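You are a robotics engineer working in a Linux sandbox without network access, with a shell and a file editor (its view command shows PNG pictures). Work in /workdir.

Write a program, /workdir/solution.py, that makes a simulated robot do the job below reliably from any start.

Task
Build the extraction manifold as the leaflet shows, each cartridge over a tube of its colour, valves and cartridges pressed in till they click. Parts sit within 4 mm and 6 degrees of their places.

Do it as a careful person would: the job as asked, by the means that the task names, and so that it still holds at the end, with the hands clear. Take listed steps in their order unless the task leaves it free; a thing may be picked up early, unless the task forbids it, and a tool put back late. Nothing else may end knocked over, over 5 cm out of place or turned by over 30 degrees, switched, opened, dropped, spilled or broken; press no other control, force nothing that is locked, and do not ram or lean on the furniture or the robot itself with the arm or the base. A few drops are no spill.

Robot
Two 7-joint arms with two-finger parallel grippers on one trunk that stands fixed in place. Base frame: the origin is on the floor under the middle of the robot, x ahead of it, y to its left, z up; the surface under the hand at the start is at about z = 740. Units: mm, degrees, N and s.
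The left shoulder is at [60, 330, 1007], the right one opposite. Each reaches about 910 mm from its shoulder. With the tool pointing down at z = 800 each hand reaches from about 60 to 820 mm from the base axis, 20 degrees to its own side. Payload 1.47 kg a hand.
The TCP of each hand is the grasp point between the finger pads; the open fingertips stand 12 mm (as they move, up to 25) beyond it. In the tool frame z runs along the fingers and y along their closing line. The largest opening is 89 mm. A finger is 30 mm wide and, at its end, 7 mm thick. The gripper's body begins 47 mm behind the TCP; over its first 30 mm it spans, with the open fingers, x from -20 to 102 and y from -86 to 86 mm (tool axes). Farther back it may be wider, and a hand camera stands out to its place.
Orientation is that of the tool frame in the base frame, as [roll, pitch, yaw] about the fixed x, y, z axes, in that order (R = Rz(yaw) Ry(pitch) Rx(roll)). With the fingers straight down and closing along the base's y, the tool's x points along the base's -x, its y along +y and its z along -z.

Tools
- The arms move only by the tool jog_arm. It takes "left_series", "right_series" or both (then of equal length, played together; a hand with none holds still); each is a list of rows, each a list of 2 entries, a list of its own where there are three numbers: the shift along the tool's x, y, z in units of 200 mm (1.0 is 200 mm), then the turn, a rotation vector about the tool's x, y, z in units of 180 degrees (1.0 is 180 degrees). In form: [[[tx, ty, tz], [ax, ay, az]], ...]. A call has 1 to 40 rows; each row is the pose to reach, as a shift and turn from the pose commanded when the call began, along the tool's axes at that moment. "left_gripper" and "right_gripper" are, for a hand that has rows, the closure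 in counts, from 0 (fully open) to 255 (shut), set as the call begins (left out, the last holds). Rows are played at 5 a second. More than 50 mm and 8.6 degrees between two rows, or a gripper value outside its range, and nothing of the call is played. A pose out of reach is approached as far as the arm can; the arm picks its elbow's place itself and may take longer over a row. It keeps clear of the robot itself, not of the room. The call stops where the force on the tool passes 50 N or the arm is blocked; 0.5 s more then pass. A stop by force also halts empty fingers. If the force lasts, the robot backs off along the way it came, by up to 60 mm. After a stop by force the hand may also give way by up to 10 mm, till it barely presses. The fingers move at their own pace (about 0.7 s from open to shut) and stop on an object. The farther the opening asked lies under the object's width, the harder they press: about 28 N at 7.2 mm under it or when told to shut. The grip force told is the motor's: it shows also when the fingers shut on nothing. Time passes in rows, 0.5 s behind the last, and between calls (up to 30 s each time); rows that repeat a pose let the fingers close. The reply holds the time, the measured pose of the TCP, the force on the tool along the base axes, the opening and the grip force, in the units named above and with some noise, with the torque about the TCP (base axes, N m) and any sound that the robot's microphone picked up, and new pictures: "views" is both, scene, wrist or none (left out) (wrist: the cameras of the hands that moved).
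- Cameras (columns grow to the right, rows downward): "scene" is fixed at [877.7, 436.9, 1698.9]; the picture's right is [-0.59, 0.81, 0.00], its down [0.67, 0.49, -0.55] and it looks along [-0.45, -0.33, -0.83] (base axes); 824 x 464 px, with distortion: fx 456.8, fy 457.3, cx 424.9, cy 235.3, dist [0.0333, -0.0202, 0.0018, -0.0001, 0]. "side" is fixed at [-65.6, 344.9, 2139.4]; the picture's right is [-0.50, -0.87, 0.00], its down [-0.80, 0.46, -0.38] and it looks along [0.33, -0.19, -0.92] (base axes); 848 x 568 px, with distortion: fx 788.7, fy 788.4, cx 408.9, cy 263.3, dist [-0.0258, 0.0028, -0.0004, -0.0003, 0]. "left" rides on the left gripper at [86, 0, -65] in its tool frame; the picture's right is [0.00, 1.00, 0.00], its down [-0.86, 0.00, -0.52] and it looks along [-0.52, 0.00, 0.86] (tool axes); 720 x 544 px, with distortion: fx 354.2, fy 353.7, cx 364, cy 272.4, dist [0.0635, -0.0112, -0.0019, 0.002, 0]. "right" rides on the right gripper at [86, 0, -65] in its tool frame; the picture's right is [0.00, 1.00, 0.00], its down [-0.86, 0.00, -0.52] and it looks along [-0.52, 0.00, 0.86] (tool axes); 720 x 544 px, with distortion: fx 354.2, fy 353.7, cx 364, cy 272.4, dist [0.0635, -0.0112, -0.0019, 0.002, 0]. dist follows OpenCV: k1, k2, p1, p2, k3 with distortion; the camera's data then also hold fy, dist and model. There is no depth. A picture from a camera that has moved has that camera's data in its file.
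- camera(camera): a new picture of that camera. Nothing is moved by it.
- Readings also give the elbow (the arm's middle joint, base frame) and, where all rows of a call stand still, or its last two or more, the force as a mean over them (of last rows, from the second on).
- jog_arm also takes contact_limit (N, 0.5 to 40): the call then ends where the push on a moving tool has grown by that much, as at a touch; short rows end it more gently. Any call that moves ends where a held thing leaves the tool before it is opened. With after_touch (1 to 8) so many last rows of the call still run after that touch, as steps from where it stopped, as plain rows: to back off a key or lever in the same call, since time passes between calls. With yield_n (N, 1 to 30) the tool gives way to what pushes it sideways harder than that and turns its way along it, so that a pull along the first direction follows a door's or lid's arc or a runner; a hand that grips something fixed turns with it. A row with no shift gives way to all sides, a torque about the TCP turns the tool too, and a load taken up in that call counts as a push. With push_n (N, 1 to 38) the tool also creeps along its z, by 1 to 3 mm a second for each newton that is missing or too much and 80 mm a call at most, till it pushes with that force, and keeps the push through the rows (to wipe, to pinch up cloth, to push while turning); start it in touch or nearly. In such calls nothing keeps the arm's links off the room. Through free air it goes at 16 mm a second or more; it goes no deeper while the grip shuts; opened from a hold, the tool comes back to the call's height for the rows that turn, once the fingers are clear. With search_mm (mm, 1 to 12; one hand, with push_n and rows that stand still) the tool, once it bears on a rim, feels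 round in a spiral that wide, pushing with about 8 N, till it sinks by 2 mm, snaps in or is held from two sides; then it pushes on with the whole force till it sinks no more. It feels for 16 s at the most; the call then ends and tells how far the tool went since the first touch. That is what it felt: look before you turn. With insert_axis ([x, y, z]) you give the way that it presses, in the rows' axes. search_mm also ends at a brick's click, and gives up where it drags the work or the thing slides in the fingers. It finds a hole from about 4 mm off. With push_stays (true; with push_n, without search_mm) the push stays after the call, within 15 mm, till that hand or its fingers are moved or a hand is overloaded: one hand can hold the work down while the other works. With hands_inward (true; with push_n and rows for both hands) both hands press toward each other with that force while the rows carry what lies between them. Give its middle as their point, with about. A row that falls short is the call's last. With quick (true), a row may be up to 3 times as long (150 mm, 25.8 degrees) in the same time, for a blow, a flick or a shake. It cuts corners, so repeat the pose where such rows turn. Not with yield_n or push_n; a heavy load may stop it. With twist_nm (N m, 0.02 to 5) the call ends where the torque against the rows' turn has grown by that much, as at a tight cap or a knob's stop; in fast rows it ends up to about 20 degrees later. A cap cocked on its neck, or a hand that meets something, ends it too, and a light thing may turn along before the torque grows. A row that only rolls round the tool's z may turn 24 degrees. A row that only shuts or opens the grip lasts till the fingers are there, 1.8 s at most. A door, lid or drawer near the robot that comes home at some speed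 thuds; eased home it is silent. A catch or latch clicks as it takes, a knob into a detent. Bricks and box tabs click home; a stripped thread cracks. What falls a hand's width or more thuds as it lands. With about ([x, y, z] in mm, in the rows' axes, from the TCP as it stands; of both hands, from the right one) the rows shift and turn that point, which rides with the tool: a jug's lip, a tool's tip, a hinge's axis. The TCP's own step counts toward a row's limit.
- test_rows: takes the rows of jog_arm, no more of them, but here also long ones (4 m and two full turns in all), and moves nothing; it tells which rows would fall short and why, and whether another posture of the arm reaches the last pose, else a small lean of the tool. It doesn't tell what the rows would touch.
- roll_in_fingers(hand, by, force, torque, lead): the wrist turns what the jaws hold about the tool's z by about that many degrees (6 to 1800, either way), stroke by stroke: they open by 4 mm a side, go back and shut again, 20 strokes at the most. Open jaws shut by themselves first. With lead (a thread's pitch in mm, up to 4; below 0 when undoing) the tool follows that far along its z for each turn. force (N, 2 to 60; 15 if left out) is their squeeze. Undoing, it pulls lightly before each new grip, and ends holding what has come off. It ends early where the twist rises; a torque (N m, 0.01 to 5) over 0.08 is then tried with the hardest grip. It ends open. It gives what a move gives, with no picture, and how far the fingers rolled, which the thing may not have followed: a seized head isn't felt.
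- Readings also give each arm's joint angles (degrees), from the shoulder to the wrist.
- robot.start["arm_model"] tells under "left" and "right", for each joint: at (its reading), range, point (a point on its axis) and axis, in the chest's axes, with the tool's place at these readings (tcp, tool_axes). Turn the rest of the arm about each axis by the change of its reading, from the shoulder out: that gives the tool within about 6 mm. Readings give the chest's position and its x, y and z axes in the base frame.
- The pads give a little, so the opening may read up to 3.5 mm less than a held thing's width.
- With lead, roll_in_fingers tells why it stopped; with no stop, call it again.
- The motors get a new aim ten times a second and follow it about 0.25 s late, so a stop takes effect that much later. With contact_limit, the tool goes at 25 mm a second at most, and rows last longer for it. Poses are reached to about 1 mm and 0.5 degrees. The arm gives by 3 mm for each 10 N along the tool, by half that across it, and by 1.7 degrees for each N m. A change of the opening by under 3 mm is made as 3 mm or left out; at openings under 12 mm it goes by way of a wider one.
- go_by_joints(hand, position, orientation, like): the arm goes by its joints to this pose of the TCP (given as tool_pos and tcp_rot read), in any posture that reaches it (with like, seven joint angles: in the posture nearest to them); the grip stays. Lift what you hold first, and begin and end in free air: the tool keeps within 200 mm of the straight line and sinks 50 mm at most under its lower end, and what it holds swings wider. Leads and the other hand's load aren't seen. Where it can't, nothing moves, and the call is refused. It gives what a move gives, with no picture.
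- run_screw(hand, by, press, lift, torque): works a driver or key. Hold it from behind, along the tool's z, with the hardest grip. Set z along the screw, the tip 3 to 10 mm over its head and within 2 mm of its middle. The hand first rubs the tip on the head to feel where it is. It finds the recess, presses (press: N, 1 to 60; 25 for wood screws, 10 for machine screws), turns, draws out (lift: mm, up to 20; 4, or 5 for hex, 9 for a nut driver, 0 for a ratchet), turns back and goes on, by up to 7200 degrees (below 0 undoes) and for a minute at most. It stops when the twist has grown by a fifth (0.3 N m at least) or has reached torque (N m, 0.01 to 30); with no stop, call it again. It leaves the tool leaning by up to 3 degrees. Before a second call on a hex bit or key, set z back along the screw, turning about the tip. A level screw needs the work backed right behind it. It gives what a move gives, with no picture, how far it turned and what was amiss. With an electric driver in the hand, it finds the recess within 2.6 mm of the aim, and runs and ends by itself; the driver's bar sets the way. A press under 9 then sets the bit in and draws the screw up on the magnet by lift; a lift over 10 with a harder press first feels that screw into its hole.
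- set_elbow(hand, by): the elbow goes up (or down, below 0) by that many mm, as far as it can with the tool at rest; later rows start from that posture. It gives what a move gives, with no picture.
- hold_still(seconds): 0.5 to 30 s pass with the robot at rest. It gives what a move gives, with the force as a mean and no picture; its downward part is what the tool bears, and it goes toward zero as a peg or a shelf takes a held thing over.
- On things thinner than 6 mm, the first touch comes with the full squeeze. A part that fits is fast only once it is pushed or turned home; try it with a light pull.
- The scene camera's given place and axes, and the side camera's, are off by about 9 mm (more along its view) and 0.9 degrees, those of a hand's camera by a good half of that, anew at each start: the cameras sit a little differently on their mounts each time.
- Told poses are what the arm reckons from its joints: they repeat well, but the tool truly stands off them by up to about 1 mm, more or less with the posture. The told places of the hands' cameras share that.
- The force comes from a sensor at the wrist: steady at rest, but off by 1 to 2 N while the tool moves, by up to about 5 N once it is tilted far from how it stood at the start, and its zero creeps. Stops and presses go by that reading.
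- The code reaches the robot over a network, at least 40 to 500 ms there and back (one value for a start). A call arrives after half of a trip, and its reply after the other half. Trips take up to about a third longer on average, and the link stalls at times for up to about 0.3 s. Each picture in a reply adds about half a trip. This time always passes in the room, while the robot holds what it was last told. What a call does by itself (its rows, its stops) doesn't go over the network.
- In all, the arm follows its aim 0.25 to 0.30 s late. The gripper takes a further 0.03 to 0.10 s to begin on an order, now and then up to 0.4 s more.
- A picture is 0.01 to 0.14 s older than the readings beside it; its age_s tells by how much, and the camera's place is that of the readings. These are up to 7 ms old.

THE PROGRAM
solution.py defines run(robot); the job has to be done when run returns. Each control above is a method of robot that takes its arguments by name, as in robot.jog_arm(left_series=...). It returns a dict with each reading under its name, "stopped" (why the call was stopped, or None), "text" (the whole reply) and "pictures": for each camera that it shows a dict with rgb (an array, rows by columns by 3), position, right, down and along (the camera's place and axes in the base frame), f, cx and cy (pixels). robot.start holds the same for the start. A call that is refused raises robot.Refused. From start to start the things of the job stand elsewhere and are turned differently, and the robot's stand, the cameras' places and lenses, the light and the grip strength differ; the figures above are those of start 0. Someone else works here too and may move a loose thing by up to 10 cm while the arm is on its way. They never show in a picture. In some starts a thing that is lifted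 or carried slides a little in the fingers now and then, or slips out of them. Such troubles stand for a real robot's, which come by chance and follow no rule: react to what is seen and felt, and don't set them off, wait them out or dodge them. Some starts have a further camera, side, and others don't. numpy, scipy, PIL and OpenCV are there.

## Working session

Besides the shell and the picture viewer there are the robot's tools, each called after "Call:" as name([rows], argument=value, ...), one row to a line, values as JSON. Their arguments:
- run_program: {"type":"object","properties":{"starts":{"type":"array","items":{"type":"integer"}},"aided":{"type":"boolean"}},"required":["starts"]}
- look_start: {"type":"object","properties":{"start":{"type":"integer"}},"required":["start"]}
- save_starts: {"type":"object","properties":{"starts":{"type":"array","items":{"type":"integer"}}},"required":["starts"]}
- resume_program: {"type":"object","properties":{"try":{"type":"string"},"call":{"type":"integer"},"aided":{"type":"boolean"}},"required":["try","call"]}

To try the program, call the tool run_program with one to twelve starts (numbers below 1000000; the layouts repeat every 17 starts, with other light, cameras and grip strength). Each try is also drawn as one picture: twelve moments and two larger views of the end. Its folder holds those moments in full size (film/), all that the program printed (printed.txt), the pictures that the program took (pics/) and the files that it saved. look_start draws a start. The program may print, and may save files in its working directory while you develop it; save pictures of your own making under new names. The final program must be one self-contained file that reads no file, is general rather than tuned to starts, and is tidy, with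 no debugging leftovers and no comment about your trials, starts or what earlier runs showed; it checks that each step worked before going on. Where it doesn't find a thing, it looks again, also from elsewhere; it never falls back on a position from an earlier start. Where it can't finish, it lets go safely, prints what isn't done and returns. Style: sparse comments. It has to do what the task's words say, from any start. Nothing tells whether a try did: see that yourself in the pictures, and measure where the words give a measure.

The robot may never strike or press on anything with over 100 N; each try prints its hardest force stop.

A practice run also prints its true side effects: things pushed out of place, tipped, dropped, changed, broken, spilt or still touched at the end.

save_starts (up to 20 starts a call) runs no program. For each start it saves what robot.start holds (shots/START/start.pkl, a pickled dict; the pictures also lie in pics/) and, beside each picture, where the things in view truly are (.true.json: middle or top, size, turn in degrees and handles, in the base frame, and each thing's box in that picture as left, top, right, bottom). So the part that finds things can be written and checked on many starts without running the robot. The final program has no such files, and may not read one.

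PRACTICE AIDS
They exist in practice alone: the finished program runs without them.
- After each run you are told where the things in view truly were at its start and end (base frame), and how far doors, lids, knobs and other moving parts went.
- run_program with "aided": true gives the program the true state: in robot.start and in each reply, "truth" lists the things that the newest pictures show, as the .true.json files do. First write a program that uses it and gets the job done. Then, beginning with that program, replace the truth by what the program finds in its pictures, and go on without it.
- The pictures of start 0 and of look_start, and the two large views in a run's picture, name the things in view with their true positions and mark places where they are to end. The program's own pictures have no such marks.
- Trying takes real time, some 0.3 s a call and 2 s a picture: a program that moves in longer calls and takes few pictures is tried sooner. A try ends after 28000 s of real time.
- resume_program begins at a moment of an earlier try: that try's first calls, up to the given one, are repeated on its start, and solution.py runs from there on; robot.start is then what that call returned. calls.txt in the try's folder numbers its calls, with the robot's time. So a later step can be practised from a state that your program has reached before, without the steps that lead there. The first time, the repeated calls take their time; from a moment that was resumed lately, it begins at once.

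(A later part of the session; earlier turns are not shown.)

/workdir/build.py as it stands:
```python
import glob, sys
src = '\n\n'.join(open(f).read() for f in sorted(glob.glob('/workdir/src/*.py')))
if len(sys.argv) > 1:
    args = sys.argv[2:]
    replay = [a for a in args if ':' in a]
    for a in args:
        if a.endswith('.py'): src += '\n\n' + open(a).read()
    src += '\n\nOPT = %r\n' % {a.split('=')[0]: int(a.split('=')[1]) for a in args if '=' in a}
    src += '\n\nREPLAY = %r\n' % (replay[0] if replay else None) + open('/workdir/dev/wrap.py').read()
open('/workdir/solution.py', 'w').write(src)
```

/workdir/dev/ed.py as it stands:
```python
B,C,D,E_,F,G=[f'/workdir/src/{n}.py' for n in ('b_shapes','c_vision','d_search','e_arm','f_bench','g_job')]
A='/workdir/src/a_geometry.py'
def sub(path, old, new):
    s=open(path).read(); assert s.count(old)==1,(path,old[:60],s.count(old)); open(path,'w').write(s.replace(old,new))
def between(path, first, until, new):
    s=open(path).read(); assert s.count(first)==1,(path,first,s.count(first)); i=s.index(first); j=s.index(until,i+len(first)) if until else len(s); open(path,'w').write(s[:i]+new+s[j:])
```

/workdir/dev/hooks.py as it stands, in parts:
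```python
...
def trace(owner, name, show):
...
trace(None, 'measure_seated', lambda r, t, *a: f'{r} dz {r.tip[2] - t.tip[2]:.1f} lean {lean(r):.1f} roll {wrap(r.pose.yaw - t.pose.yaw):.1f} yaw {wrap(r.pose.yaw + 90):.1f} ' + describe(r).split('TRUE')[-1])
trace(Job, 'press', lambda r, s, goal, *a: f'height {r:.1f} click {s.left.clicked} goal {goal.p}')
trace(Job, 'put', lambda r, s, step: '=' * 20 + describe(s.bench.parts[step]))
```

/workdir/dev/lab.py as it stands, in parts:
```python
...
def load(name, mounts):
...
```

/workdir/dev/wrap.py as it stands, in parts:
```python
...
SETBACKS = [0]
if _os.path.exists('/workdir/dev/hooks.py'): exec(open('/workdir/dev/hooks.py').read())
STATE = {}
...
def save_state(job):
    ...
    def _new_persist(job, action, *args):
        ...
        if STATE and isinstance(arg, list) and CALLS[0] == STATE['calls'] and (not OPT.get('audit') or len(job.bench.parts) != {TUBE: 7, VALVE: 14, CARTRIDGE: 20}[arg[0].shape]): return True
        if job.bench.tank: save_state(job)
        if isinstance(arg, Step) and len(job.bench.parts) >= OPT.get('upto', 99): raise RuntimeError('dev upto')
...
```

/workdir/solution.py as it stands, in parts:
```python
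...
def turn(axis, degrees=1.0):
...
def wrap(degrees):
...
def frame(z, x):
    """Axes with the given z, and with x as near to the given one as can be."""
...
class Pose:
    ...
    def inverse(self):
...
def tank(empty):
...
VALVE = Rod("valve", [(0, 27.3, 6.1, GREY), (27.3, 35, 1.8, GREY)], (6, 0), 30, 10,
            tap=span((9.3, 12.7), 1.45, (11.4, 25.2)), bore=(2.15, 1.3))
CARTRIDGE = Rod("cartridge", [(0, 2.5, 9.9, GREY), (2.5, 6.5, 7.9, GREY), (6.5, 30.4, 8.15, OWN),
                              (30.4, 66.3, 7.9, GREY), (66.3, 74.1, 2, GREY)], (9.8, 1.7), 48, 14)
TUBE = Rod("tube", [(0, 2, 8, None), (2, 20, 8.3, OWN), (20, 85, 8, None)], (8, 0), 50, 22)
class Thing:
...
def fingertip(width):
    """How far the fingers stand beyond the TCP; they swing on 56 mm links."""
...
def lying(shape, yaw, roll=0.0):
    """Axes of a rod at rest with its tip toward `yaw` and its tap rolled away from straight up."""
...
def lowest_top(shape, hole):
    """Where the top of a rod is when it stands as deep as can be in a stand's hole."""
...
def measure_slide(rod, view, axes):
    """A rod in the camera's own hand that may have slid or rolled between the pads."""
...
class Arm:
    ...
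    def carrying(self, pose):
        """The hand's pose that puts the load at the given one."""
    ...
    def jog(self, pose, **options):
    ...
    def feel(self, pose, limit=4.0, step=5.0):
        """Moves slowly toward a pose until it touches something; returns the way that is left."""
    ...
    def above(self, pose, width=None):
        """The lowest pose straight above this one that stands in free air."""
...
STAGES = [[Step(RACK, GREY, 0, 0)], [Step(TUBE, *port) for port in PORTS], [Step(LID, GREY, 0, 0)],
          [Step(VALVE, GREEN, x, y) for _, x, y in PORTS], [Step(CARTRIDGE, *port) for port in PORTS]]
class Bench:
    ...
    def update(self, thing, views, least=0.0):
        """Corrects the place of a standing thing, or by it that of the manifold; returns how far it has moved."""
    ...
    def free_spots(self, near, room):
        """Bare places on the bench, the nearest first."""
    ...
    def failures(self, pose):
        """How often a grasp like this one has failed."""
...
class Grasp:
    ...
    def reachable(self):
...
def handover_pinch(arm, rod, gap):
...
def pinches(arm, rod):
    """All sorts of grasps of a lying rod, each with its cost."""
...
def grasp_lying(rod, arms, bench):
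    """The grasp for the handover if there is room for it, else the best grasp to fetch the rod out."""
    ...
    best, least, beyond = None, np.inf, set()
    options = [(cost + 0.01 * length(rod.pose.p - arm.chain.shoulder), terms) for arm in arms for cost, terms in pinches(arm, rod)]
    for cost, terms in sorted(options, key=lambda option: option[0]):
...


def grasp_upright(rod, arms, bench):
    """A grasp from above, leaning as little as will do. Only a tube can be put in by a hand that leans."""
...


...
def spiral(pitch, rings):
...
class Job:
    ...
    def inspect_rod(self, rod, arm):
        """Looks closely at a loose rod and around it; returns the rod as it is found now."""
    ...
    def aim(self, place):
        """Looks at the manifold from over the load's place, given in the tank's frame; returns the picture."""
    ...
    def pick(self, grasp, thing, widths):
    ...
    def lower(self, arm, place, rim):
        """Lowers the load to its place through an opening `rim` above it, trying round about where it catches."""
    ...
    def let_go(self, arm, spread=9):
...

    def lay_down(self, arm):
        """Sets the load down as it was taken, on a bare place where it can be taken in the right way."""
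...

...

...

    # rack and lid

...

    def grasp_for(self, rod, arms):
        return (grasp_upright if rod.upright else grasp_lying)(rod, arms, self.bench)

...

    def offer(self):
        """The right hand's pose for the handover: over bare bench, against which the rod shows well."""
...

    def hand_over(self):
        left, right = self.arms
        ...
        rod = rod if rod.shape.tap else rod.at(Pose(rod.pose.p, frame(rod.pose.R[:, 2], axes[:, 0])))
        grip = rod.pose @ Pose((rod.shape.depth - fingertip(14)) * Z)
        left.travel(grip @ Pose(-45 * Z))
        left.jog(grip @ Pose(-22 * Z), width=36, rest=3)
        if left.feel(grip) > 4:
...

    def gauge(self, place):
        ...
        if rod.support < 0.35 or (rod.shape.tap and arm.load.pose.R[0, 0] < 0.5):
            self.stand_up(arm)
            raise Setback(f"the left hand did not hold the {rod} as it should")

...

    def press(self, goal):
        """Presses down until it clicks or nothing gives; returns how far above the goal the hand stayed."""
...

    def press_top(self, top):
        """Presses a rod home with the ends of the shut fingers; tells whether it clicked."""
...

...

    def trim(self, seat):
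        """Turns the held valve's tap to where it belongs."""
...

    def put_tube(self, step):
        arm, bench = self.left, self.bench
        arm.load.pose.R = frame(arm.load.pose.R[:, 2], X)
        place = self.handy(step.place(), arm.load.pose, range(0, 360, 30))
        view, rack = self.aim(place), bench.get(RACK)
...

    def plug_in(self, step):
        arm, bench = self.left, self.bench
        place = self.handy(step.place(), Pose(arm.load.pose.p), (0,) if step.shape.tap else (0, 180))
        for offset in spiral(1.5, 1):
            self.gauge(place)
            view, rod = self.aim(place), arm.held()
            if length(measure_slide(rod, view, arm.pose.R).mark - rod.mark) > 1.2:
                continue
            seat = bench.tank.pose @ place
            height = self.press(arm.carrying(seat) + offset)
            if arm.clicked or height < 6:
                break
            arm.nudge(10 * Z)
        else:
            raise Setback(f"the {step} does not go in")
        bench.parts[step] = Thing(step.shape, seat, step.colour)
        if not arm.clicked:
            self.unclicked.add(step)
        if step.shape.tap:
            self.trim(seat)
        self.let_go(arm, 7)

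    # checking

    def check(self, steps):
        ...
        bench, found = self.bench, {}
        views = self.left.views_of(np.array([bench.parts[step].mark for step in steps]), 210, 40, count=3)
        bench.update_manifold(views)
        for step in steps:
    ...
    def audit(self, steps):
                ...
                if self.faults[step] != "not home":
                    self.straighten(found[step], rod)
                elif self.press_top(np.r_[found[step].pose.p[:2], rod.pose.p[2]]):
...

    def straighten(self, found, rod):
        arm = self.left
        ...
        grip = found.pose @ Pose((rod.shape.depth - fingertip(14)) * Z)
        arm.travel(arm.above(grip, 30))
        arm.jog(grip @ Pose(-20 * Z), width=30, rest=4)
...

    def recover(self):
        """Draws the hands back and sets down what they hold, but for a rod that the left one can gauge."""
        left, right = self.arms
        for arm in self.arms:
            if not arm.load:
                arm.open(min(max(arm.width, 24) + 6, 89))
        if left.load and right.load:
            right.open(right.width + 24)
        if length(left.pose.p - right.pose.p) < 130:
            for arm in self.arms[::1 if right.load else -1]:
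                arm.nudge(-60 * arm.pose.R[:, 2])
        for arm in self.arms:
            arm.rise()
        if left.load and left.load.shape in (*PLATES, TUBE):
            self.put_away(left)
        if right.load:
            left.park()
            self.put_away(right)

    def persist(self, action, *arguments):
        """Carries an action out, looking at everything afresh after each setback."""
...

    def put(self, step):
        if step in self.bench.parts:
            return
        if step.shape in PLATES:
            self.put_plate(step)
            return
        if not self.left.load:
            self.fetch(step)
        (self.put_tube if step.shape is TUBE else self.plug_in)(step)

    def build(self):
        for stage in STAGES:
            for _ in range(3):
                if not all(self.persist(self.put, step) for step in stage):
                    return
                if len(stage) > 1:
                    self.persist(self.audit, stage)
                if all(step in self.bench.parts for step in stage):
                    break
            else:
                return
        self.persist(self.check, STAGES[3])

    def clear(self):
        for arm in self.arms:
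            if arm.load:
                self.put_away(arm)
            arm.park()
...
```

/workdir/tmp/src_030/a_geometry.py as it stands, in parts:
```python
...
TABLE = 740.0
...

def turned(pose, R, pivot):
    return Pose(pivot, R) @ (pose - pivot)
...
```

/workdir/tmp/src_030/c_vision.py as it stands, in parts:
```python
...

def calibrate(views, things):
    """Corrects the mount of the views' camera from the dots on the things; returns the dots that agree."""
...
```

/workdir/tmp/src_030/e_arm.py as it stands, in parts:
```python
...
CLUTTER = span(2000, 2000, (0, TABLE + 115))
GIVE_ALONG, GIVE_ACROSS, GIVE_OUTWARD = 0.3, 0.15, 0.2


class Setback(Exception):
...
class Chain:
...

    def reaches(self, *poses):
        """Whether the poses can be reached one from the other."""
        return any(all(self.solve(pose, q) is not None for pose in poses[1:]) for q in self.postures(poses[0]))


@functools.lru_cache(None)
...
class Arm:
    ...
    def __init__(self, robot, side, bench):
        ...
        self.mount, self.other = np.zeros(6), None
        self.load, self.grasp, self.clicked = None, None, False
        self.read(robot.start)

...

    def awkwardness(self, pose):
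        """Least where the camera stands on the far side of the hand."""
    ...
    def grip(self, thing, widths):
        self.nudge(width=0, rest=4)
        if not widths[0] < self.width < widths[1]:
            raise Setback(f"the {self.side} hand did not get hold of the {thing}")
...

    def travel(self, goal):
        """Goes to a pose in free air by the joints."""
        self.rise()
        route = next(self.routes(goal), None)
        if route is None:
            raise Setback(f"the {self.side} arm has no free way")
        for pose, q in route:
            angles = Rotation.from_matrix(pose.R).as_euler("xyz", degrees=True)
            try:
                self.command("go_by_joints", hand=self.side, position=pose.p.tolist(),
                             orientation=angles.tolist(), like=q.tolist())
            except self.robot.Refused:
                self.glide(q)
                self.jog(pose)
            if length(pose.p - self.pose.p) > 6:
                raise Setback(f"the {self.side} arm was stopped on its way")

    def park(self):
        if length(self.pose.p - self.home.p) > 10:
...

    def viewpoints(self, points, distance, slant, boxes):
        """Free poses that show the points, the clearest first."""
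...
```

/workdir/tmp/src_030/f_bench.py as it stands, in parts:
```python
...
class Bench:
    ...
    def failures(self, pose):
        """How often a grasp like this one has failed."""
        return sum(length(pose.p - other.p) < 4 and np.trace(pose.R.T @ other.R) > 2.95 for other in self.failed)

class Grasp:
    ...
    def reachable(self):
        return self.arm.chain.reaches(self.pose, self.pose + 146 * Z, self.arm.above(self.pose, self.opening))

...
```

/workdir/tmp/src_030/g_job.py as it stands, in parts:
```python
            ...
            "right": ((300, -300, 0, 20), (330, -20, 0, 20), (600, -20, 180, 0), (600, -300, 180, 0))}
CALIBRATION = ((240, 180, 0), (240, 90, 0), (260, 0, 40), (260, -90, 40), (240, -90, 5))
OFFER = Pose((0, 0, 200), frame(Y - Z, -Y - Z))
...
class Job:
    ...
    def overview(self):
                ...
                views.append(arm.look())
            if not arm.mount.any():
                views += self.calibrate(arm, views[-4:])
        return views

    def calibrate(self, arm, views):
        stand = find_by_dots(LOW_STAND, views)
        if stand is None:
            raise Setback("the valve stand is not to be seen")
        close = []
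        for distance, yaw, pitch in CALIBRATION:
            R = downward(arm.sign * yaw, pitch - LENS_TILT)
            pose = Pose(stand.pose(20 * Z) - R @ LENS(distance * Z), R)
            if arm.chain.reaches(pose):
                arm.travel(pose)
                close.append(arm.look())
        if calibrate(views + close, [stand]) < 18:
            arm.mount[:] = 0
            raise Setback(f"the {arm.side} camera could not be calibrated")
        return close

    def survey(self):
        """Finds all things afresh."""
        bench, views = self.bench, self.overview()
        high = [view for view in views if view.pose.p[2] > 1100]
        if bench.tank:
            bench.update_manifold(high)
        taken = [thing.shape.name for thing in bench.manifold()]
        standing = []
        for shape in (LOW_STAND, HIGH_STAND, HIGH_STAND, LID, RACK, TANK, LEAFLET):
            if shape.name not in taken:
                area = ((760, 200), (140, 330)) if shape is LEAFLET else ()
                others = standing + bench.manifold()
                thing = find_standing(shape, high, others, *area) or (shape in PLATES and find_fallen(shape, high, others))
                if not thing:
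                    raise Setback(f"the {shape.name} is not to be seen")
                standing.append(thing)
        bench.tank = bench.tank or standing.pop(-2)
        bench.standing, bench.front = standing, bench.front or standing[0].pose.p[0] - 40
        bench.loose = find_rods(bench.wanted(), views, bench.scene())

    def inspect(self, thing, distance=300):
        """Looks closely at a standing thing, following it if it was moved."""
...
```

View /workdir/runs/030_start35/film.png

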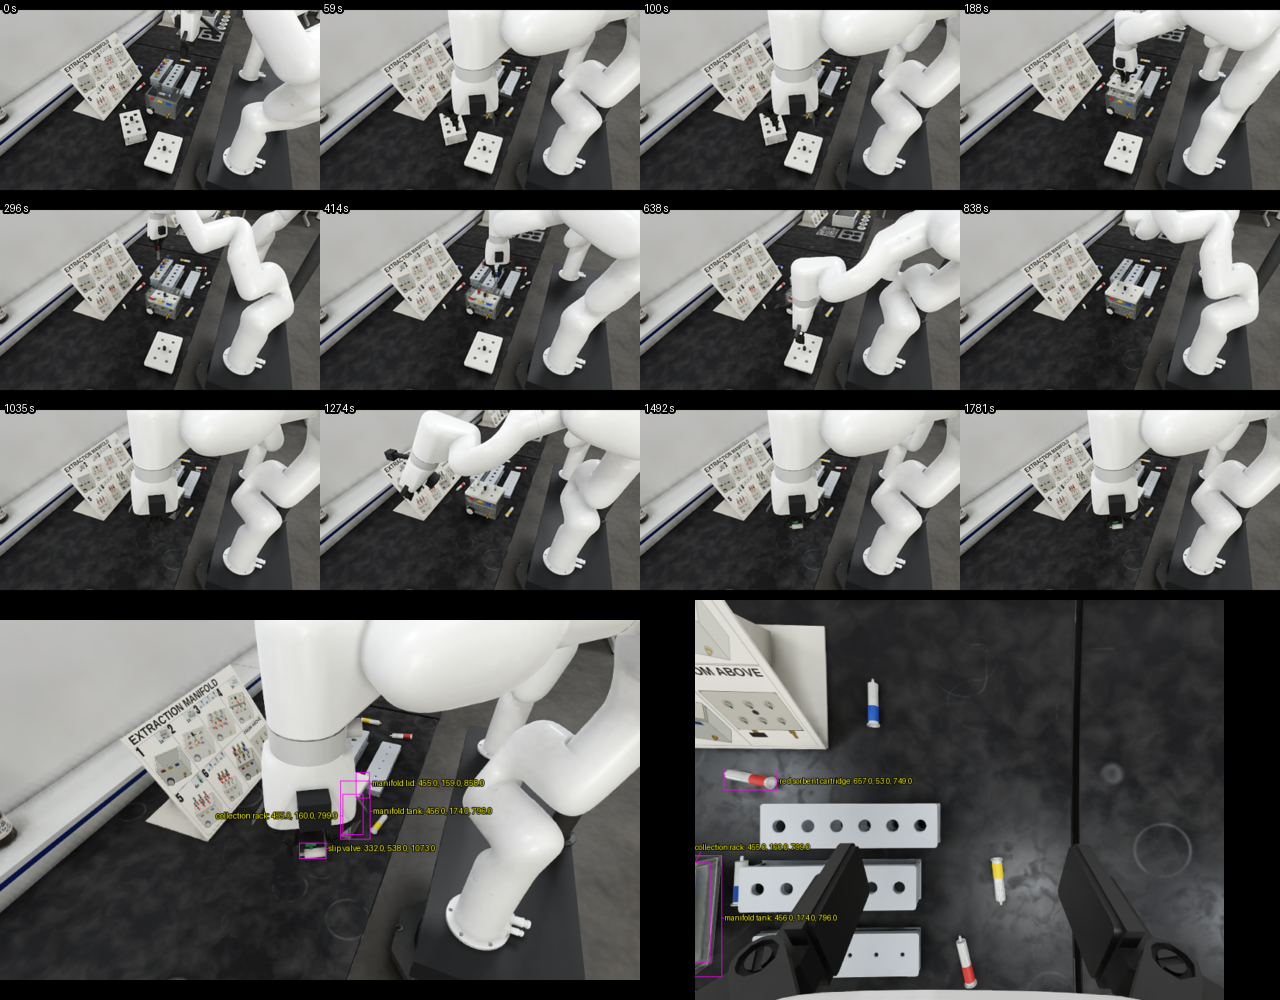

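```bash
cd /workdir; for r in runs/030*; do n=$(grep -n -m1 "stops so far" $r/log.txt | cut -d: -f1); if [ -n "$n" ]; then echo == $r; sed -n "$((n-9)),$((n+6))p" $r/log.txt | cut -c1-260; fi; done
```

```text
== runs/030_start2
272 fetch>inspect_rod>views_of>look r [ 373.4 -218.3  927.3] F [ 0.1 -0.4 -0.3] w 88.9 PIC 
273 fetch>inspect_rod>views_of>travel r [ 359.1 -249.   927.5] F [ 0.  -0.3 -0.4] w 88.9  
274 fetch>inspect_rod>views_of>look r [ 359.2 -248.9  927.6] F [-0.1 -0.2 -0.3] w 88.9 PIC 
  # inspect_rod valve [ 352.5 -225.   744.9] ax [-0.34, 0.94, 0.0] x [0.89, 0.33, -0.33] TRUE err [ 0.5 -1.  -0.1] yaw 21.0 tilt 90 sup 0.92/195
  # grasp_for valve right final True open 34 yaw -180 lean 0 room 10.0
275 fetch>pick>travel r [ 347.9 -213.3  908.9] F [ 0.   0.  -0.4] w 88.9  
276 fetch>pick>jog r [ 347.8 -213.5  876.1] F [ 0.2  0.  -0.4] w 34.1  
277 pick>descend>feel>jog r [ 349.  -213.1  791.8] F [ 0.  -0.1 -0.5] w 34.1  
278 pick>descend>feel>jog r [ 348.2 -213.   766.6] F [ 0.2 -0.1 -0.4] w 34.1  
279 fetch>pick>grip r [ 347.8 -213.2  768.5] F [ 0.1  0.  -0.6] w 15.2   stops so far: 1, the hardest at 50 N stopped in row 2 (right hand): the force on the tool passed its limit 
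280 fetch>pick>rise r [ 347.6 -213.   912.8] F [ 0.1 -0.1 -0.5] w 15.2   stops so far: 1, the hardest at 50 N
281 fetch>hand_over>travel r [ 394.8 -250.   939.8] F [ 0.5 -0.1 -1. ] w 15.2   stops so far: 1, the hardest at 50 N
282 fetch>hand_over>travel l [ 397.8 -174.6  984.2] F [ 0.3 -0.2  0.2] w 18.5   stops so far: 1, the hardest at 50 N
283 fetch>hand_over>look l [ 397.4 -174.   983.8] F [ 0.3 -0.1  0.1] w 88.0 PIC  stops so far: 1, the hardest at 50 N
284 fetch>hand_over>travel l [ 398.4 -174.   983.7] F [0.2 0.3 0.1] w 88.0   stops so far: 1, the hardest at 50 N
285 fetch>hand_over>look l [ 398.3 -174.2  983.8] F [0.3 0.1 0.2] w 88.0 PIC  stops so far: 1, the hardest at 50 N
== runs/030_start35
633 survey>overview>travel r [ 427.5   -4.2 1079.1] F [0.1 0.  0.1] w 88.9  
634 survey>overview>look r [ 427.5   -4.7 1078.9] F [ 0.3 -0.4  0.1] w 88.9 PIC 
635 survey>overview>travel r [ 586.3   -5.8 1059.9] F [-0.3 -0.7  0. ] w 88.9  
636 survey>overview>look r [ 585.9   -5.8 1059. ] F [ 0.  -0.2 -0.3] w 88.9 PIC 
637 survey>overview>travel r [ 586.3 -283.8 1058.6] F [-0.3 -0.4 -0.2] w 88.9  
638 survey>overview>look r [ 586.1 -285.2 1058.6] F [-0.1 -0.1 -0.3] w 88.9 PIC 
  # find_again lid [454.2 159.2 856.9] yaw 176.2 TRUE err [-0.8  0.2 -1.1] yaw 176.0 tilt 0 sup 0.69/399 moved [ 0.9 -1.6 -1.9]
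  # survey valve stand[386, -91]0.74 stand[586, -122]0.78 stand[495, -91]0.66 leaflet[724, 143]0.61 red cartridge[336, -296]0.86 yellow cartridge[531, -338]0.85 blue cartridge[462, 63]0.82 red cartridge[650, 17]0.72 blue cartridge[741, -142]0.70 yellow cartrid
639 plug_in>gauge>travel l [432.2 364.4 955.4] F [ 0.8  0.4 -0.9] w 34.7  
640 plug_in>gauge>jog l [433.1 363.9 809. ] F [-1.   0.7  3. ] w 34.7   stops so far: 1, the hardest at 50 N stopped in row 5 (left hand): the force on the tool passed its limit a
>>> Setback: the left hand fell short of its aim
641 recover>open r [ 585.9 -285.1 1058.5] F [-0.1 -0.2 -0.4] w 88.9   stops so far: 1, the hardest at 50 N
642 recover>rise l [432.1 363.9 958.2] F [ 0.7  0.5 -0.7] w 34.7   stops so far: 1, the hardest at 50 N
643 survey>overview>park>travel r [ 329.7 -540.4 1090.5] F [ 0.  -0.2  0.6] w 88.9   stops so far: 1, the hardest at 50 N
644 survey>overview>travel REFUSED it found no way there; nothing moved
645 survey>overview>travel>glide l [375.4 349.7 974. ] F [ 0.4  0.5 -0.9] w 34.7   stops so far: 1, the hardest at 50 N
== runs/030_start37
478 fetch>inspect_rod>views_of>travel r [ 497.3 -252.9  909.3] F [0.3 0.2 1. ] w 88.3  
479 fetch>inspect_rod>views_of>look r [ 497.  -252.8  909.6] F [0.2 0.2 1.3] w 88.3 PIC 
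  # find_again valve stand [383.9 -90.7 740.4] yaw 90.1 sup 0.86/212 moved [-0.5 -0.5 -0.2]
  # inspect_rod valve [ 413.9 -267.3  744.8] ax [-1.0, -0.01, -0.02] x [-0.01, 0.96, -0.28] TRUE err [-1.1 -0.3 -0.2] yaw 91.0 tilt 90 sup 0.86/210
  # grasp_for valve right final False open 28 yaw -0 lean 0 room 10.0
480 fetch>pick>travel r [ 413.  -267.6  908.8] F [ 0.4 -0.1  1.2] w 88.3  
481 fetch>pick>jog r [ 414.5 -266.7  876.3] F [ 0.2 -0.3  0.9] w 28.1  
482 pick>descend>feel>jog r [ 413.9 -267.5  792. ] F [ 0.2 -0.5  0.9] w 28.1  
483 pick>descend>feel>jog r [ 413.5 -267.6  766.8] F [ 0.3 -0.3  1. ] w 28.1  
484 fetch>pick>grip r [ 413.5 -267.3  768.8] F [ 0.2 -0.2  1.8] w 15.7   stops so far: 1, the hardest at 50 N stopped in row 2 (right hand): the force on the tool passed its limit 
485 fetch>pick>rise r [ 413.1 -267.7  914.3] F [ 0.3 -0.3  0.9] w 15.7   stops so far: 1, the hardest at 50 N
486 fetch>put_away>lay_down>travel r [ 383.4 -287.7  913. ] F [ 0.2 -0.3  1.1] w 15.7   stops so far: 1, the hardest at 50 N
487 fetch>put_away>lay_down>jog r [ 383.8 -287.9  796.6] F [ 0.2 -0.2  1.1] w 15.7   stops so far: 1, the hardest at 50 N
488 put_away>lay_down>feel>jog r [ 384.4 -287.5  768.2] F [ 0.3 -0.3  1.1] w 15.7  touch stops so far: 1, the hardest at 50 N
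489 put_away>lay_down>let_go>open r [ 384.4 -287.5  768.2] F [ 0.3 -0.2  1. ] w 25.1   stops so far: 1, the hardest at 50 N
490 put_away>lay_down>let_go>rise r [ 384.2 -287.3  910.2] F [ 0.2 -0.1  1.3] w 25.1   stops so far: 1, the hardest at 50 N
== runs/030_start43
335 fetch>inspect_rod>views_of>travel r [ 276.3 -177.4  927.7] F [ 0.1  0.  -0.3] w 88.8  
336 fetch>inspect_rod>views_of>look r [ 276.3 -177.3  927.8] F [ 0.   0.1 -0.3] w 88.8 PIC 
  # find_again valve stand [334.7 -40.  740.7] yaw 90.1 sup 0.93/196 moved [-0.2 -0.   0.1]
  # inspect_rod valve [ 258.  -158.5  745.1] ax [-0.52, -0.85, -0.01] x [-0.81, 0.5, -0.31] TRUE err [-0.   0.5  0.1] yaw 149.0 tilt 90 sup 0.93/196
  # grasp_for valve right final True open 34 yaw -180 lean 0 room 10.0
337 fetch>pick>travel r [ 251.8 -169.3  908.4] F [0.2 0.  0. ] w 88.8  
338 fetch>pick>jog r [ 250.9 -169.1  876.5] F [0.2 0.  0. ] w 34.4  
339 pick>descend>feel>jog r [ 251.4 -168.6  791.8] F [0.  0.  0.1] w 34.4  
340 pick>descend>feel>jog r [ 251.3 -169.5  766.8] F [-0.2  0.   0. ] w 34.4  
341 fetch>pick>grip r [ 250.9 -169.9  766.3] F [-0.1 -0.4 -0.1] w 11.5   stops so far: 1, the hardest at 50 N stopped in row 1 (right hand): the force on the tool passed its limit 
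342 fetch>pick>rise r [ 249.9 -170.1  910.9] F [-0.1  0.2  0.2] w 11.5   stops so far: 1, the hardest at 50 N
343 fetch>hand_over>travel r [ 554.7 -250.1  940.3] F [ 0.4 -0.5 -0.2] w 11.5   stops so far: 1, the hardest at 50 N
344 fetch>hand_over>travel l [ 558.3 -175.3  986.6] F [0.3 0.4 0.1] w 18.5   stops so far: 1, the hardest at 50 N
345 fetch>hand_over>look l [ 558.2 -175.3  986.8] F [ 0.1  0.2 -0.1] w 88.0 PIC  stops so far: 1, the hardest at 50 N
346 fetch>hand_over>travel l [ 558.  -175.5  987.2] F [ 0.   0.1 -0.2] w 88.0   stops so far: 1, the hardest at 50 N
347 fetch>hand_over>look l [ 558.1 -175.5  987.5] F [ 0.   0.3 -0.3] w 88.0 PIC  stops so far: 1, the hardest at 50 N
```

```bash
cd /workdir; grep -ho "leaflet\[[^]]*\][0-9.]*" runs/0[23]*/log.txt | sed 's/.*\]//' | sort -n | uniq -c | head -20 | tr '\n' ' '; python3 - <<'E'
exec(open('/workdir/dev/ed.py').read())
# viewpoints
between(E_,"    def viewpoints(self",None,'''    def viewpoints(self, points, distance, slant, boxes, facing):
        """Free poses that show the points, the clearest first, each with its line of sight."""
        middle = (points.min(0) + points.max(0)) / 2
        inward, options = heading(self.chain.shoulder - middle), []
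        for farther, (pitch, aside), yaw in itertools.product((0, 50, 110), AIMS, range(-135, 136, 45)):
            R = downward(inward + yaw, pitch - LENS_TILT)
            sight = downward(inward + yaw, pitch + aside)[:, 2]
            eye = middle - (distance + farther) * sight
            hidden = np.mean(np.any([box.hides(eye, points) for box in boxes], 0))
            cost = 300 * hidden + farther + 0.1 * abs(yaw) + 1.5 * abs(abs(pitch + aside) - slant) + abs(aside)
            options.append((cost + 100 * length(facing - unit(sight * (1, 1, 0))), Pose(eye - R @ LENS.p, R), sight))
        for _, pose, sight in sorted(options, key=lambda option: option[0]):
            if clearance(pose(self.skin()), self.obstacles(), 30).min() > 22 and self.reaches(pose):
                yield pose, sight

    def views_of(self, points, distance=230, slant=10, boxes=(), count=2, facing=9 * Z):
        """Pictures of the points from different sides; `facing` is the way to look, if it matters."""
        self.other.park()
        views, sights = [], []
        for pose, sight in self.viewpoints(points, distance, slant, boxes, facing):
            if all(sight @ other < 0.93 for other in sights):
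                with contextlib.suppress(Setback):
                    self.travel(pose)
                    views.append(self.look())
                    sights.append(sight)
            if len(views) == count:
                break
        return views
''')
sub(E_,"            options.append((cost + 100 * length(facing - unit(sight * (1, 1, 0))), Pose(eye - R @ LENS.p, R), sight))",
"            options.append((cost - 300 * sight @ facing, Pose(eye - R @ LENS.p, R), sight))")
sub(E_,"facing=9 * Z","facing=0 * Z")
sub(E_,"GIVE_ALONG, GIVE_ACROSS, GIVE_OUTWARD = 0.3, 0.15, 0.2\n","GIVE_ALONG, GIVE_ACROSS, GIVE_OUTWARD = 0.3, 0.15, 0.2\nAIMS = (0, 0), (20, 0), (40, 0), (0, -25)  # the camera's pitch, and the angle of the target off its axis\n")
sub(E_,"        self.load, self.grasp, self.clicked = None, None, False\n","        self.load, self.grasp, self.clicked, self.barred = None, None, False, []\n")
sub(E_,'''    def awkwardness(self, pose):''','''    def reaches(self, *poses):
        """Whether the poses are within reach, and unlike any that the arm failed to get to."""
        return not any(alike(pose, other, 40) for pose in poses for other in self.barred) and self.chain.reaches(*poses)

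    def awkwardness(self, pose):''')
between(E_,"    def travel(self, goal):","    def park(self):",'''    def travel(self, goal):
        """Goes to a pose in free air by the joints."""
        self.rise()
        for pose, q in next(self.routes(goal), ()):
            angles = Rotation.from_matrix(pose.R).as_euler("xyz", degrees=True)
            try:
                self.command("go_by_joints", hand=self.side, position=pose.p.tolist(),
                             orientation=angles.tolist(), like=q.tolist())
            except self.robot.Refused:
                self.glide(q)
                self.nudge(pose.p - self.pose.p, rotvec(pose.R @ self.pose.R.T))
            if not alike(pose, self.pose, 6):
                break
        if not alike(goal, self.pose, 6):
            self.barred.append(goal)
            raise Setback(f"the {self.side} arm found no free way")

''')
sub(E_,'''        self.nudge(width=0, rest=4)
        if not widths''','''        if self.nudge(width=0, rest=4):
            self.nudge(width=0, rest=4)
        if not widths''')
sub(A,'''def turned(pose, R, pivot):''','''def alike(a, b, distance):
    return length(a.p - b.p) < distance and np.trace(a.R.T @ b.R) > 2.95


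def turned(pose, R, pivot):''')
sub(F,"sum(length(pose.p - other.p) < 4 and np.trace(pose.R.T @ other.R) > 2.95 for other in self.failed)","sum(alike(pose, other, 4) for other in self.failed)")
sub(F,"self.arm.chain.reaches(self.pose,","self.arm.reaches(self.pose,")
s=open(G).read().replace("arm.chain.reaches","arm.reaches"); open(G,'w').write(s)

# calibration
between(C,"def calibrate(views, things):",None,'''def calibrate(views, thing):
    """Corrects the mount of the views' camera from the dots on a thing, if enough of them agree."""
    sightings, floor = [], thing.pose.p[2]
    for view in views:
        if view.shows(thing.places()).sum() >= 3:
            here, = locate(thing.shape, [view], thing.pose.p[:2], (26, 26), thing.pose.yaw + np.arange(-4, 5, 2), floor=floor)
            pairs = find_dots(view, fit_standing(here, [view], give=3))
            if len(pairs) >= 3:
                sightings.append((view, *map(np.array, zip(*pairs))))
    if len(sightings) < 3:
        return False

    def errors(x):
        pose = standing(*x[6:], floor)
        misses = [view.project(pose(local), mounted(view.told, x[:6])) - uv for view, local, uv in sightings]
        return np.r_[np.vstack(misses).ravel(), 0.1 * x[:3], x[3:6]]

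    x = least_squares(errors, np.r_[views[0].mount, thing.pose.p[:2], thing.pose.yaw], loss="soft_l1", f_scale=0.7).x
    agreed = (length(errors(x)[:-6].reshape(-1, 2)) < 2).sum() >= 18
    if agreed:
        views[0].mount[:] = x[:6]
    return agreed
''')
between(G,"CALIBRATION = ","OFFER = ",'''# Calibration views: distance, yaw and pitch.
OVER_STAND = (240, 180, 0), (240, 90, 0), (260, 0, 40), (260, -90, 40), (240, -90, 5)
OVER_LID = *((150, yaw, LENS_TILT) for yaw in (180, 120, 60, 0, -60, -120)), (230, 180, 0), (230, 90, LENS_TILT), (230, -90, LENS_TILT)
''')
between(G,"            if not arm.mount.any():","    def inspect(self",'''            if not arm.mount.any():
                stand = find_by_dots(LOW_STAND, views[-4:])
                if stand is None:
                    raise Setback("the valve stand is not to be seen")
                close = self.circle(arm, stand, OVER_STAND)
                if not calibrate(views[-4:] + close, stand):
                    raise Setback(f"the {arm.side} camera could not be calibrated")
                views += close
        return views

    def circle(self, arm, thing, stations):
        """Pictures of a thing's top from all round."""
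        views = []
        for distance, yaw, pitch in stations:
            R = downward(arm.sign * yaw, pitch - LENS_TILT)
            pose = Pose(thing.pose(thing.shape.top * Z) - R @ LENS(distance * Z), R)
            if clearance(pose(arm.skin()), arm.obstacles(), 30).min() > 20 and arm.reaches(pose):
                arm.travel(pose)
                views.append(arm.look())
        return views

    def sight_lid(self):
        """Calibrates the left camera again, where its aim matters most."""
        lid = self.bench.get(LID)
        views = self.circle(self.left, lid, OVER_LID)
        calibrate(views, lid.at(standing(*lid.pose.p[:2], lid.pose.yaw, TABLE + FOOT[LID])))
        self.bench.update_manifold(views)

    def survey(self):
        """Finds all things afresh."""
        bench, views = self.bench, self.overview()
        high = [view for view in views if view.pose.p[2] > 1100]
        if bench.tank:
            bench.update_manifold(high)
        taken = [thing.shape.name for thing in bench.manifold()]
        standing = []
        for shape in (LOW_STAND, HIGH_STAND, HIGH_STAND, LID, RACK, TANK, LEAFLET):
            if shape.name not in taken:
                area = ((760, 200), (140, 330)) if shape is LEAFLET else ()
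                others = standing + bench.manifold()
                thing = find_standing(shape, high, others, *area)
                if not thing and shape in PLATES:
                    thing = find_fallen(shape, high, others)
                elif not thing:
                    thing = next((old for old in bench.standing if old.shape is shape
                                  and all(length(old.pose.p - new.pose.p) > 50 for new in standing)), None)
                if not thing:
                    raise Setback(f"the {shape.name} is not to be seen")
                standing.append(thing)
        bench.tank = bench.tank or standing.pop(-2)
        bench.standing, bench.front = standing, bench.front or standing[0].pose.p[0] - 40
        bench.loose = find_rods(bench.wanted(), views, bench.scene())

''')
E
grep -n "calibrate" -r dev tmp/*.py | head
```

```text
      2 0.47       1 0.48       1 0.50       1 0.51       1 0.57       1 0.59       2 0.60       4 0.61       3 0.62       1 0.63       1 0.65       2 0.66       1 0.68       3 0.69       3 0.70       1 0.72       3 0.73       2 0.74       4 0.75       3 0.76 dev/hooks.py:21:trace(None, 'calibrate', lambda r, v, t: f'{r} {v[0].mount.round(2).tolist()}')
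dev/capture.py:11:    return dict(zip(('left', 'right'), (np.array(eval(m)) for m in re.findall(r'calibrate \d+ (\[.*\])', txt))))
tmp/b3.py:6:    m=re.findall(r'calibrate \d+ (\[.*\])',open(f).read())
tmp/t1.py:17:        n=calibrate(allv,things)
```

```bash
cd /workdir; python3 - <<'E'
exec(open('/workdir/dev/ed.py').read())
between(F,"def grasp_upright(",None,'''def top_grasps(arm, rod, grips):
    """Grasps of an upright rod, the least leaning first. Only a tube can be put in by a hand that leans."""
    left, half, opening = arm.side == "left", rod.shape.depth / 2, 2 * rod.shape.radius + 14
    if left and rod.shape is VALVE:
        yield from (Grasp(arm, rod.pose @ grip, opening, True) for grip in grips)
    for slant, yaw in itertools.product((0, 15, 28, 40), (0, 20, -20, 45, -45, 90, -90)):
        R = downward(heading(arm.chain.shoulder - rod.pose.p) + yaw, -slant)
        final = left and (rod.shape is TUBE or (rod.shape is CARTRIDGE and not slant))
        yield Grasp(arm, Pose(rod.pose(half * Z) + (half - fingertip(16)) * R[:, 2], R), opening, final)


def grasp_upright(rod, arms, bench, grips):
    boxes = bench.boxes(but=rod)
    return next((grasp for arm in arms for grasp in top_grasps(arm, rod, grips)
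                 if grasp.room(boxes) > 2 and bench.failures(grasp.pose) < 2 and grasp.reachable()), None)
''')
sub(F,'''    options = [(cost + 0.01 * length(rod.pose.p - arm.chain.shoulder), terms) for arm in arms for cost, terms in pinches(arm, rod)]''',
'''    options = [(cost + 12 * (arm.side == "left"), terms) for arm in arms for cost, terms in pinches(arm, rod)]''')

between(G,"    def lay_down(self, arm):","    # rack and lid",'''    def set_down(self, grasp):
        arm = grasp.arm
        arm.travel(arm.above(grasp.pose))
        arm.jog(grasp.pose + 30 * Z)
        arm.feel(grasp.pose - 10 * Z, step=2)
        self.let_go(arm)

    def lay_down(self, arm):
        """Sets the load down as it was taken, on a bare place where it can be taken in the right way."""
        bench, grasp, plate = self.bench, arm.grasp, arm.load.shape in PLATES
        was, taker = arm.load.at(grasp.pose @ arm.load.pose), arm if plate else self.right
        middle, boxes = was.points().mean(0) * (1, 1, 0) + TABLE * Z, bench.boxes()
        for room, reach in ((9, 660), (3, 700)):
            spots = bench.free_spots(middle, room + (106 if plate else 2.5 * room + 15))
            distances = length((spots - taker.chain.shoulder)[:, :2])
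            for spot, yaw in itertools.product(spots[(distances > 300) & (distances < reach)], QUARTERS):
                change = Pose(spot, turn(Z, yaw)) @ Pose(-middle)
                thing, down = was.at(change @ was.pose), Grasp(arm, change @ grasp.pose, grasp.opening, False)
                up = down if plate else handover_pinch(taker, thing, 8)
                if (clearance(thing.points(), boxes, 10).min() > room and min(down.room(boxes), up.room(boxes)) > room
                        and down.reachable() and up.reachable()):
                    self.set_down(down)
                    return thing
        bench.failed += [grasp.pose] * 2
        self.set_down(grasp)
        return was

    def tip_down(self, arm):
        """Lays down a rod that hangs along the fingers, by setting its tip on a bare place with the hand aslant."""
        bench, rod = self.bench, arm.load
        boxes = bench.boxes()
        for spot, yaw in itertools.product(bench.free_spots((bench.front + 100, -100, TABLE), 55), QUARTERS):
            yaw += heading(arm.chain.shoulder - spot)
            R = downward(yaw, -35)
            tip = spot - 0.5 * rod.shape.length * turn(Z, yaw)[:, 0]
            down = Grasp(arm, Pose(tip - R @ rod.tip, R), 40, False)
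            if down.room(boxes) > 9 and down.reachable():
                self.set_down(down)
                return rod.at(Pose(2 * spot - tip + rod.shape.rest[0] * Z, lying(rod.shape, yaw + 180)))
        raise Setback(f"there is no room for the {rod}")

    def stand_up(self, arm):
        """Stands a tube in the free hole that is nearest to the left arm."""
        bench = self.bench
        holes = [(hole, stand) for stand in bench.standing if stand.shape is HIGH_STAND
                 for hole in stand.places() if all(length((rod.pose.p - hole)[:2]) > 25 for rod in bench.loose)]
        for hole, stand in sorted(holes, key=lambda pair: length(pair[0] - self.left.chain.shoulder)):
            top = lowest_top(TUBE, hole)
            hand = downward(heading(arm.chain.shoulder - hole))
            place = Pose(top, frame(-Z, hand @ arm.load.pose.R[:, 0]))
            goal = arm.carrying(place)
            if arm.reaches(goal, arm.above(goal)):
                arm.travel(arm.above(goal))
                before = stand.pose
                with contextlib.suppress(Setback):
                    bench.update(stand, [arm.look()])
                self.lower(arm, stand.pose @ before.inverse() @ place, hole[2] - top[2] + TUBE.length)
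                return self.let_go(arm)
        raise Setback(f"there is no free hole for the {arm.load}")

    def put_away(self, arm):
        if arm.load.shape in PLATES:
            self.bench.standing.append(self.lay_down(arm))
        elif arm.load.pose.R[2, 2] < 0.65:
            self.bench.loose.append(self.lay_down(arm))
        else:
            self.bench.loose.append((self.stand_up if arm.load.shape is TUBE else self.tip_down)(arm))

''')
sub(G,"OFFER = ","QUARTERS = 0, 45, -45, 90, -90, 135, -135, 180\nOFFER = ")
s=open(G).read().replace("QUARTERS","ALL_ROUND"); open(G,'w').write(s)
between(G,"    def grasp_for(self","    def offer(self):",'''    def grips(self, step):
        """The left hand's poses, in the frame of the step's rod, from which it can put that rod in."""
        seat, middle = self.bench.tank.pose @ step.place(), (step.shape.depth - fingertip(14)) * Z
        if not step.shape.tap:
            return [Pose(middle)]
        # The fingers keep off the lid's knob, and the wrist off the end of its travel.
        middle -= 3 * np.sign(step.y) * (step.x == 0) * X
        grips = [Pose(middle, turn(Z, roll)) for roll in (0, 10, -10, 20, -20, 30, -30)]
        return [grip for grip in grips if all(
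            self.left.reaches(hand, hand + 125 * Z) for hand in (seat @ grip @ Pose(R=turn(Z, slack)) for slack in (-6, 6)))]

    def grasp_for(self, rod, arms, grips):
        return grasp_upright(rod, arms, self.bench, grips) if rod.upright else grasp_lying(rod, arms, self.bench)

    def fetch(self, step):
        """Ends with the left hand holding the step's rod from above."""
        grips = self.grips(step)
        for _ in range(6):
            grasps = ((rod, self.grasp_for(rod, self.arms, grips)) for rod in self.choose(step))
            rod, grasp = next(((rod, grasp) for rod, grasp in grasps if grasp), (None, None))
            if rod is None:
                raise Setback(f"no {step} is to be had")
            rod = self.inspect_rod(rod, grasp.arm)
            grasp = rod and (self.grasp_for(rod, [grasp.arm], grips) or self.grasp_for(rod, self.arms, grips))
            if not grasp:
                continue
            self.pick(grasp, rod, (8, 90))
            if grasp.final:
                return self.hand_over(grips) if grasp.arm is self.right else None
            self.put_away(grasp.arm)
        raise Setback(f"no {step} could be taken")

''')
sub(G,"def hand_over(self):","def hand_over(self, grips):")
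sub(G,'''        grip = rod.pose @ Pose((rod.shape.depth - fingertip(14)) * Z)
        left.travel(grip @ Pose(-45 * Z))
''','''        grip = next((pose for pose in (rod.pose @ grip for grip in grips) if left.reaches(pose @ Pose(-45 * Z), pose)), None)
        if grip is None:
            raise Setback(f"the left hand cannot reach the {rod}")
        left.travel(grip @ Pose(-45 * Z))
''')
sub(G,'''            self.stand_up(arm)
            raise Setback(f"the left hand did not hold''','''            raise Setback(f"the left hand does not hold''')
between(G,"    def press(self, goal):","    def press_top(",'''    def press(self, goal, entering=False):
        """Presses down until it clicks or nothing gives. A tip that is to enter a hole has to give early; tells whether it did."""
        arm = self.left
        arm.jog(goal + 12 * Z, rest=1)
        zero, arm.clicked = arm.force, False
        arm.feel(goal, 3, step=1)
        touch = arm.pose.p[2]
        for _ in range(14):
            push = self.bear(goal, 46, zero)
            missed = entering and push > 11 and arm.pose.p[2] > touch - 0.6
            if arm.clicked or missed or push > 43 or arm.pose.p[2] < goal.p[2] - 5:
                break
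        for _ in range(4):
            if self.bear(goal, 1, zero) < 6:
                break
        return arm.clicked or not missed

''')
between(G,"    def trim(self, seat):","    def put_tube(",'')
sub(G,'''        arm.load.pose.R = frame(arm.load.pose.R[:, 2], X)
        place = self.handy(step.place(), arm.load.pose, range''','''        place = self.handy(step.place(), arm.load.pose, range''')
between(G,"    def plug_in(self, step):","    # checking",'''    def plug_in(self, step):
        arm, bench = self.left, self.bench
        yaws, gauged = (0,) if step.shape.tap else (0, 180), False
        for offset in spiral(2.2, 2):
            for _ in range(4):
                place = self.handy(step.place(), arm.load.pose, yaws)
                if gauged:
                    view, rod = self.aim(place), arm.held()
                    if length(measure_slide(rod, view, arm.pose.R).mark - rod.mark) < 1.2:
                        break
                self.gauge(place)
                gauged = True
            seat = bench.tank.pose @ place
            if self.press(arm.carrying(seat) + offset, entering=True):
                break
            arm.nudge(10 * Z)
        else:
            raise Setback(f"the {step} does not go in")
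        bench.parts[step] = Thing(step.shape, seat, step.colour)
        if not arm.clicked:
            self.unclicked.add(step)
        self.let_go(arm, 7)

''')
sub(G,'''        views = self.left.views_of(np.array([bench.parts[step].mark for step in steps]), 210, 40, count=3)
''','''        marks = np.array([bench.parts[step].mark for step in steps])
        if steps[0].shape.tap:
            views = self.left.views_of(marks, 170, 30, count=4, facing=bench.tank.pose.R[:, 1])
        else:
            views = self.left.views_of(marks, 210, 40, count=3)
''')
sub(G,"self.straighten(found[step], rod)","self.straighten(step, found[step])")
between(G,"    def straighten(self","        arm.travel(arm.above(grip, 30))",'''    def straighten(self, step, found):
        arm, seat = self.left, self.bench.parts[step].pose
        if not step.shape.tap:
            seat = self.over(seat.p)
            found = found.at(Pose(found.pose.p, frame(found.pose.R[:, 2], seat.R[:, 0])))
        grip = next((found.pose @ grip for grip in self.grips(step) if arm.reaches(seat @ grip, found.pose @ grip)), None)
        if grip is None:
            return
''')
between(G,"    def recover(self):","    def persist(",'''    def recover(self):
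        """Draws the hands back and sets down what they hold."""
        left, right = self.arms
        for arm in self.arms:
            if not arm.load:
                arm.open(min(max(arm.width, 24) + 6, 89))
        if left.load and right.load:
            right.open(right.width + 24)
        if length(left.pose.p - right.pose.p) < 130:
            for arm in self.arms[::1 if right.load else -1]:
                arm.nudge(-60 * arm.pose.R[:, 2])
        for arm in self.arms:
            arm.rise()
        for arm in self.arms:
            if arm.load:
                arm.other.park()
                self.put_away(arm)

''')
between(G,"    def put(self, step):","    def clear(self):",'''    def put(self, step):
        if step in self.bench.parts:
            return
        if step.shape in PLATES:
            self.put_plate(step)
            return
        self.fetch(step)
        held = self.left.load.pose
        if not step.shape.tap:
            held.R = frame(held.R[:, 2], X)
        (self.put_tube if step.shape is TUBE else self.plug_in)(step)

    def build(self):
        for stage in STAGES:
            for _ in range(3):
                if not all(self.persist(self.put, step) for step in stage):
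                    return
                if stage[0].shape is LID:
                    self.persist(self.sight_lid)
                elif len(stage) > 1:
                    self.persist(self.audit, stage)
                if all(step in self.bench.parts for step in stage):
                    break
            else:
                return

''')
H='/workdir/dev/hooks.py'
sub(H,"""lambda r, s, goal, *a: f'height {r:.1f} click""","""lambda r, s, goal, *a: f'height {s.left.pose.p[2] - goal.p[2]:.1f} in {r} click""")
W='/workdir/dev/wrap.py'
sub(W,"        if job.bench.tank: save_state(job)","        if STATE and not args and CALLS[0] == STATE['calls'] and action.__name__ == 'sight_lid' and len(job.bench.parts) > 8: return True\n        if job.bench.tank: save_state(job)")
E
sed -i 's/calibrate \\d+/calibrate \\w+/' dev/capture.py; python3 build.py; python3 -m pyflakes solution.py 2>/dev/null; python3 -c "import ast;ast.parse(open('/workdir/solution.py').read())"; cat tmp/t8.py
```

```text
exec(open('/workdir/dev/lab.py').read()); exec(open('/workdir/dev/fake.py').read())
for i in map(int,sys.argv[1:]):
    b,L,R=fake_world(i); out=[]; nf=0
    for rod in sorted(b.loose,key=lambda t:t.shape is not VALVE):
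        t0=time.time()
        g=(grasp_upright if rod.upright else grasp_lying)(rod,[L,R],b)
        c=rod.pose(rod.shape.length/2*Z)[:2].round().astype(int)
        if g is None: out.append(f'NONE {rod} {c}')
        elif not g.final:
            yaw=wrap(heading(-g.pose.R[:,0])-heading(rod.pose.R[:,2])); lean=np.degrees(np.arccos(-g.pose.R[2,2]))
            out.append(f'{rod.shape.name[0]}{c} {g.arm.side[0]} y{yaw:.0f} l{lean:.0f} o{g.opening} r{g.room(b.boxes(but=rod)):.1f} {time.time()-t0:.0f}s')
        else: nf+=1
        b.remove(rod)
    print(i,nf,' | '.join(out),flush=True)
```

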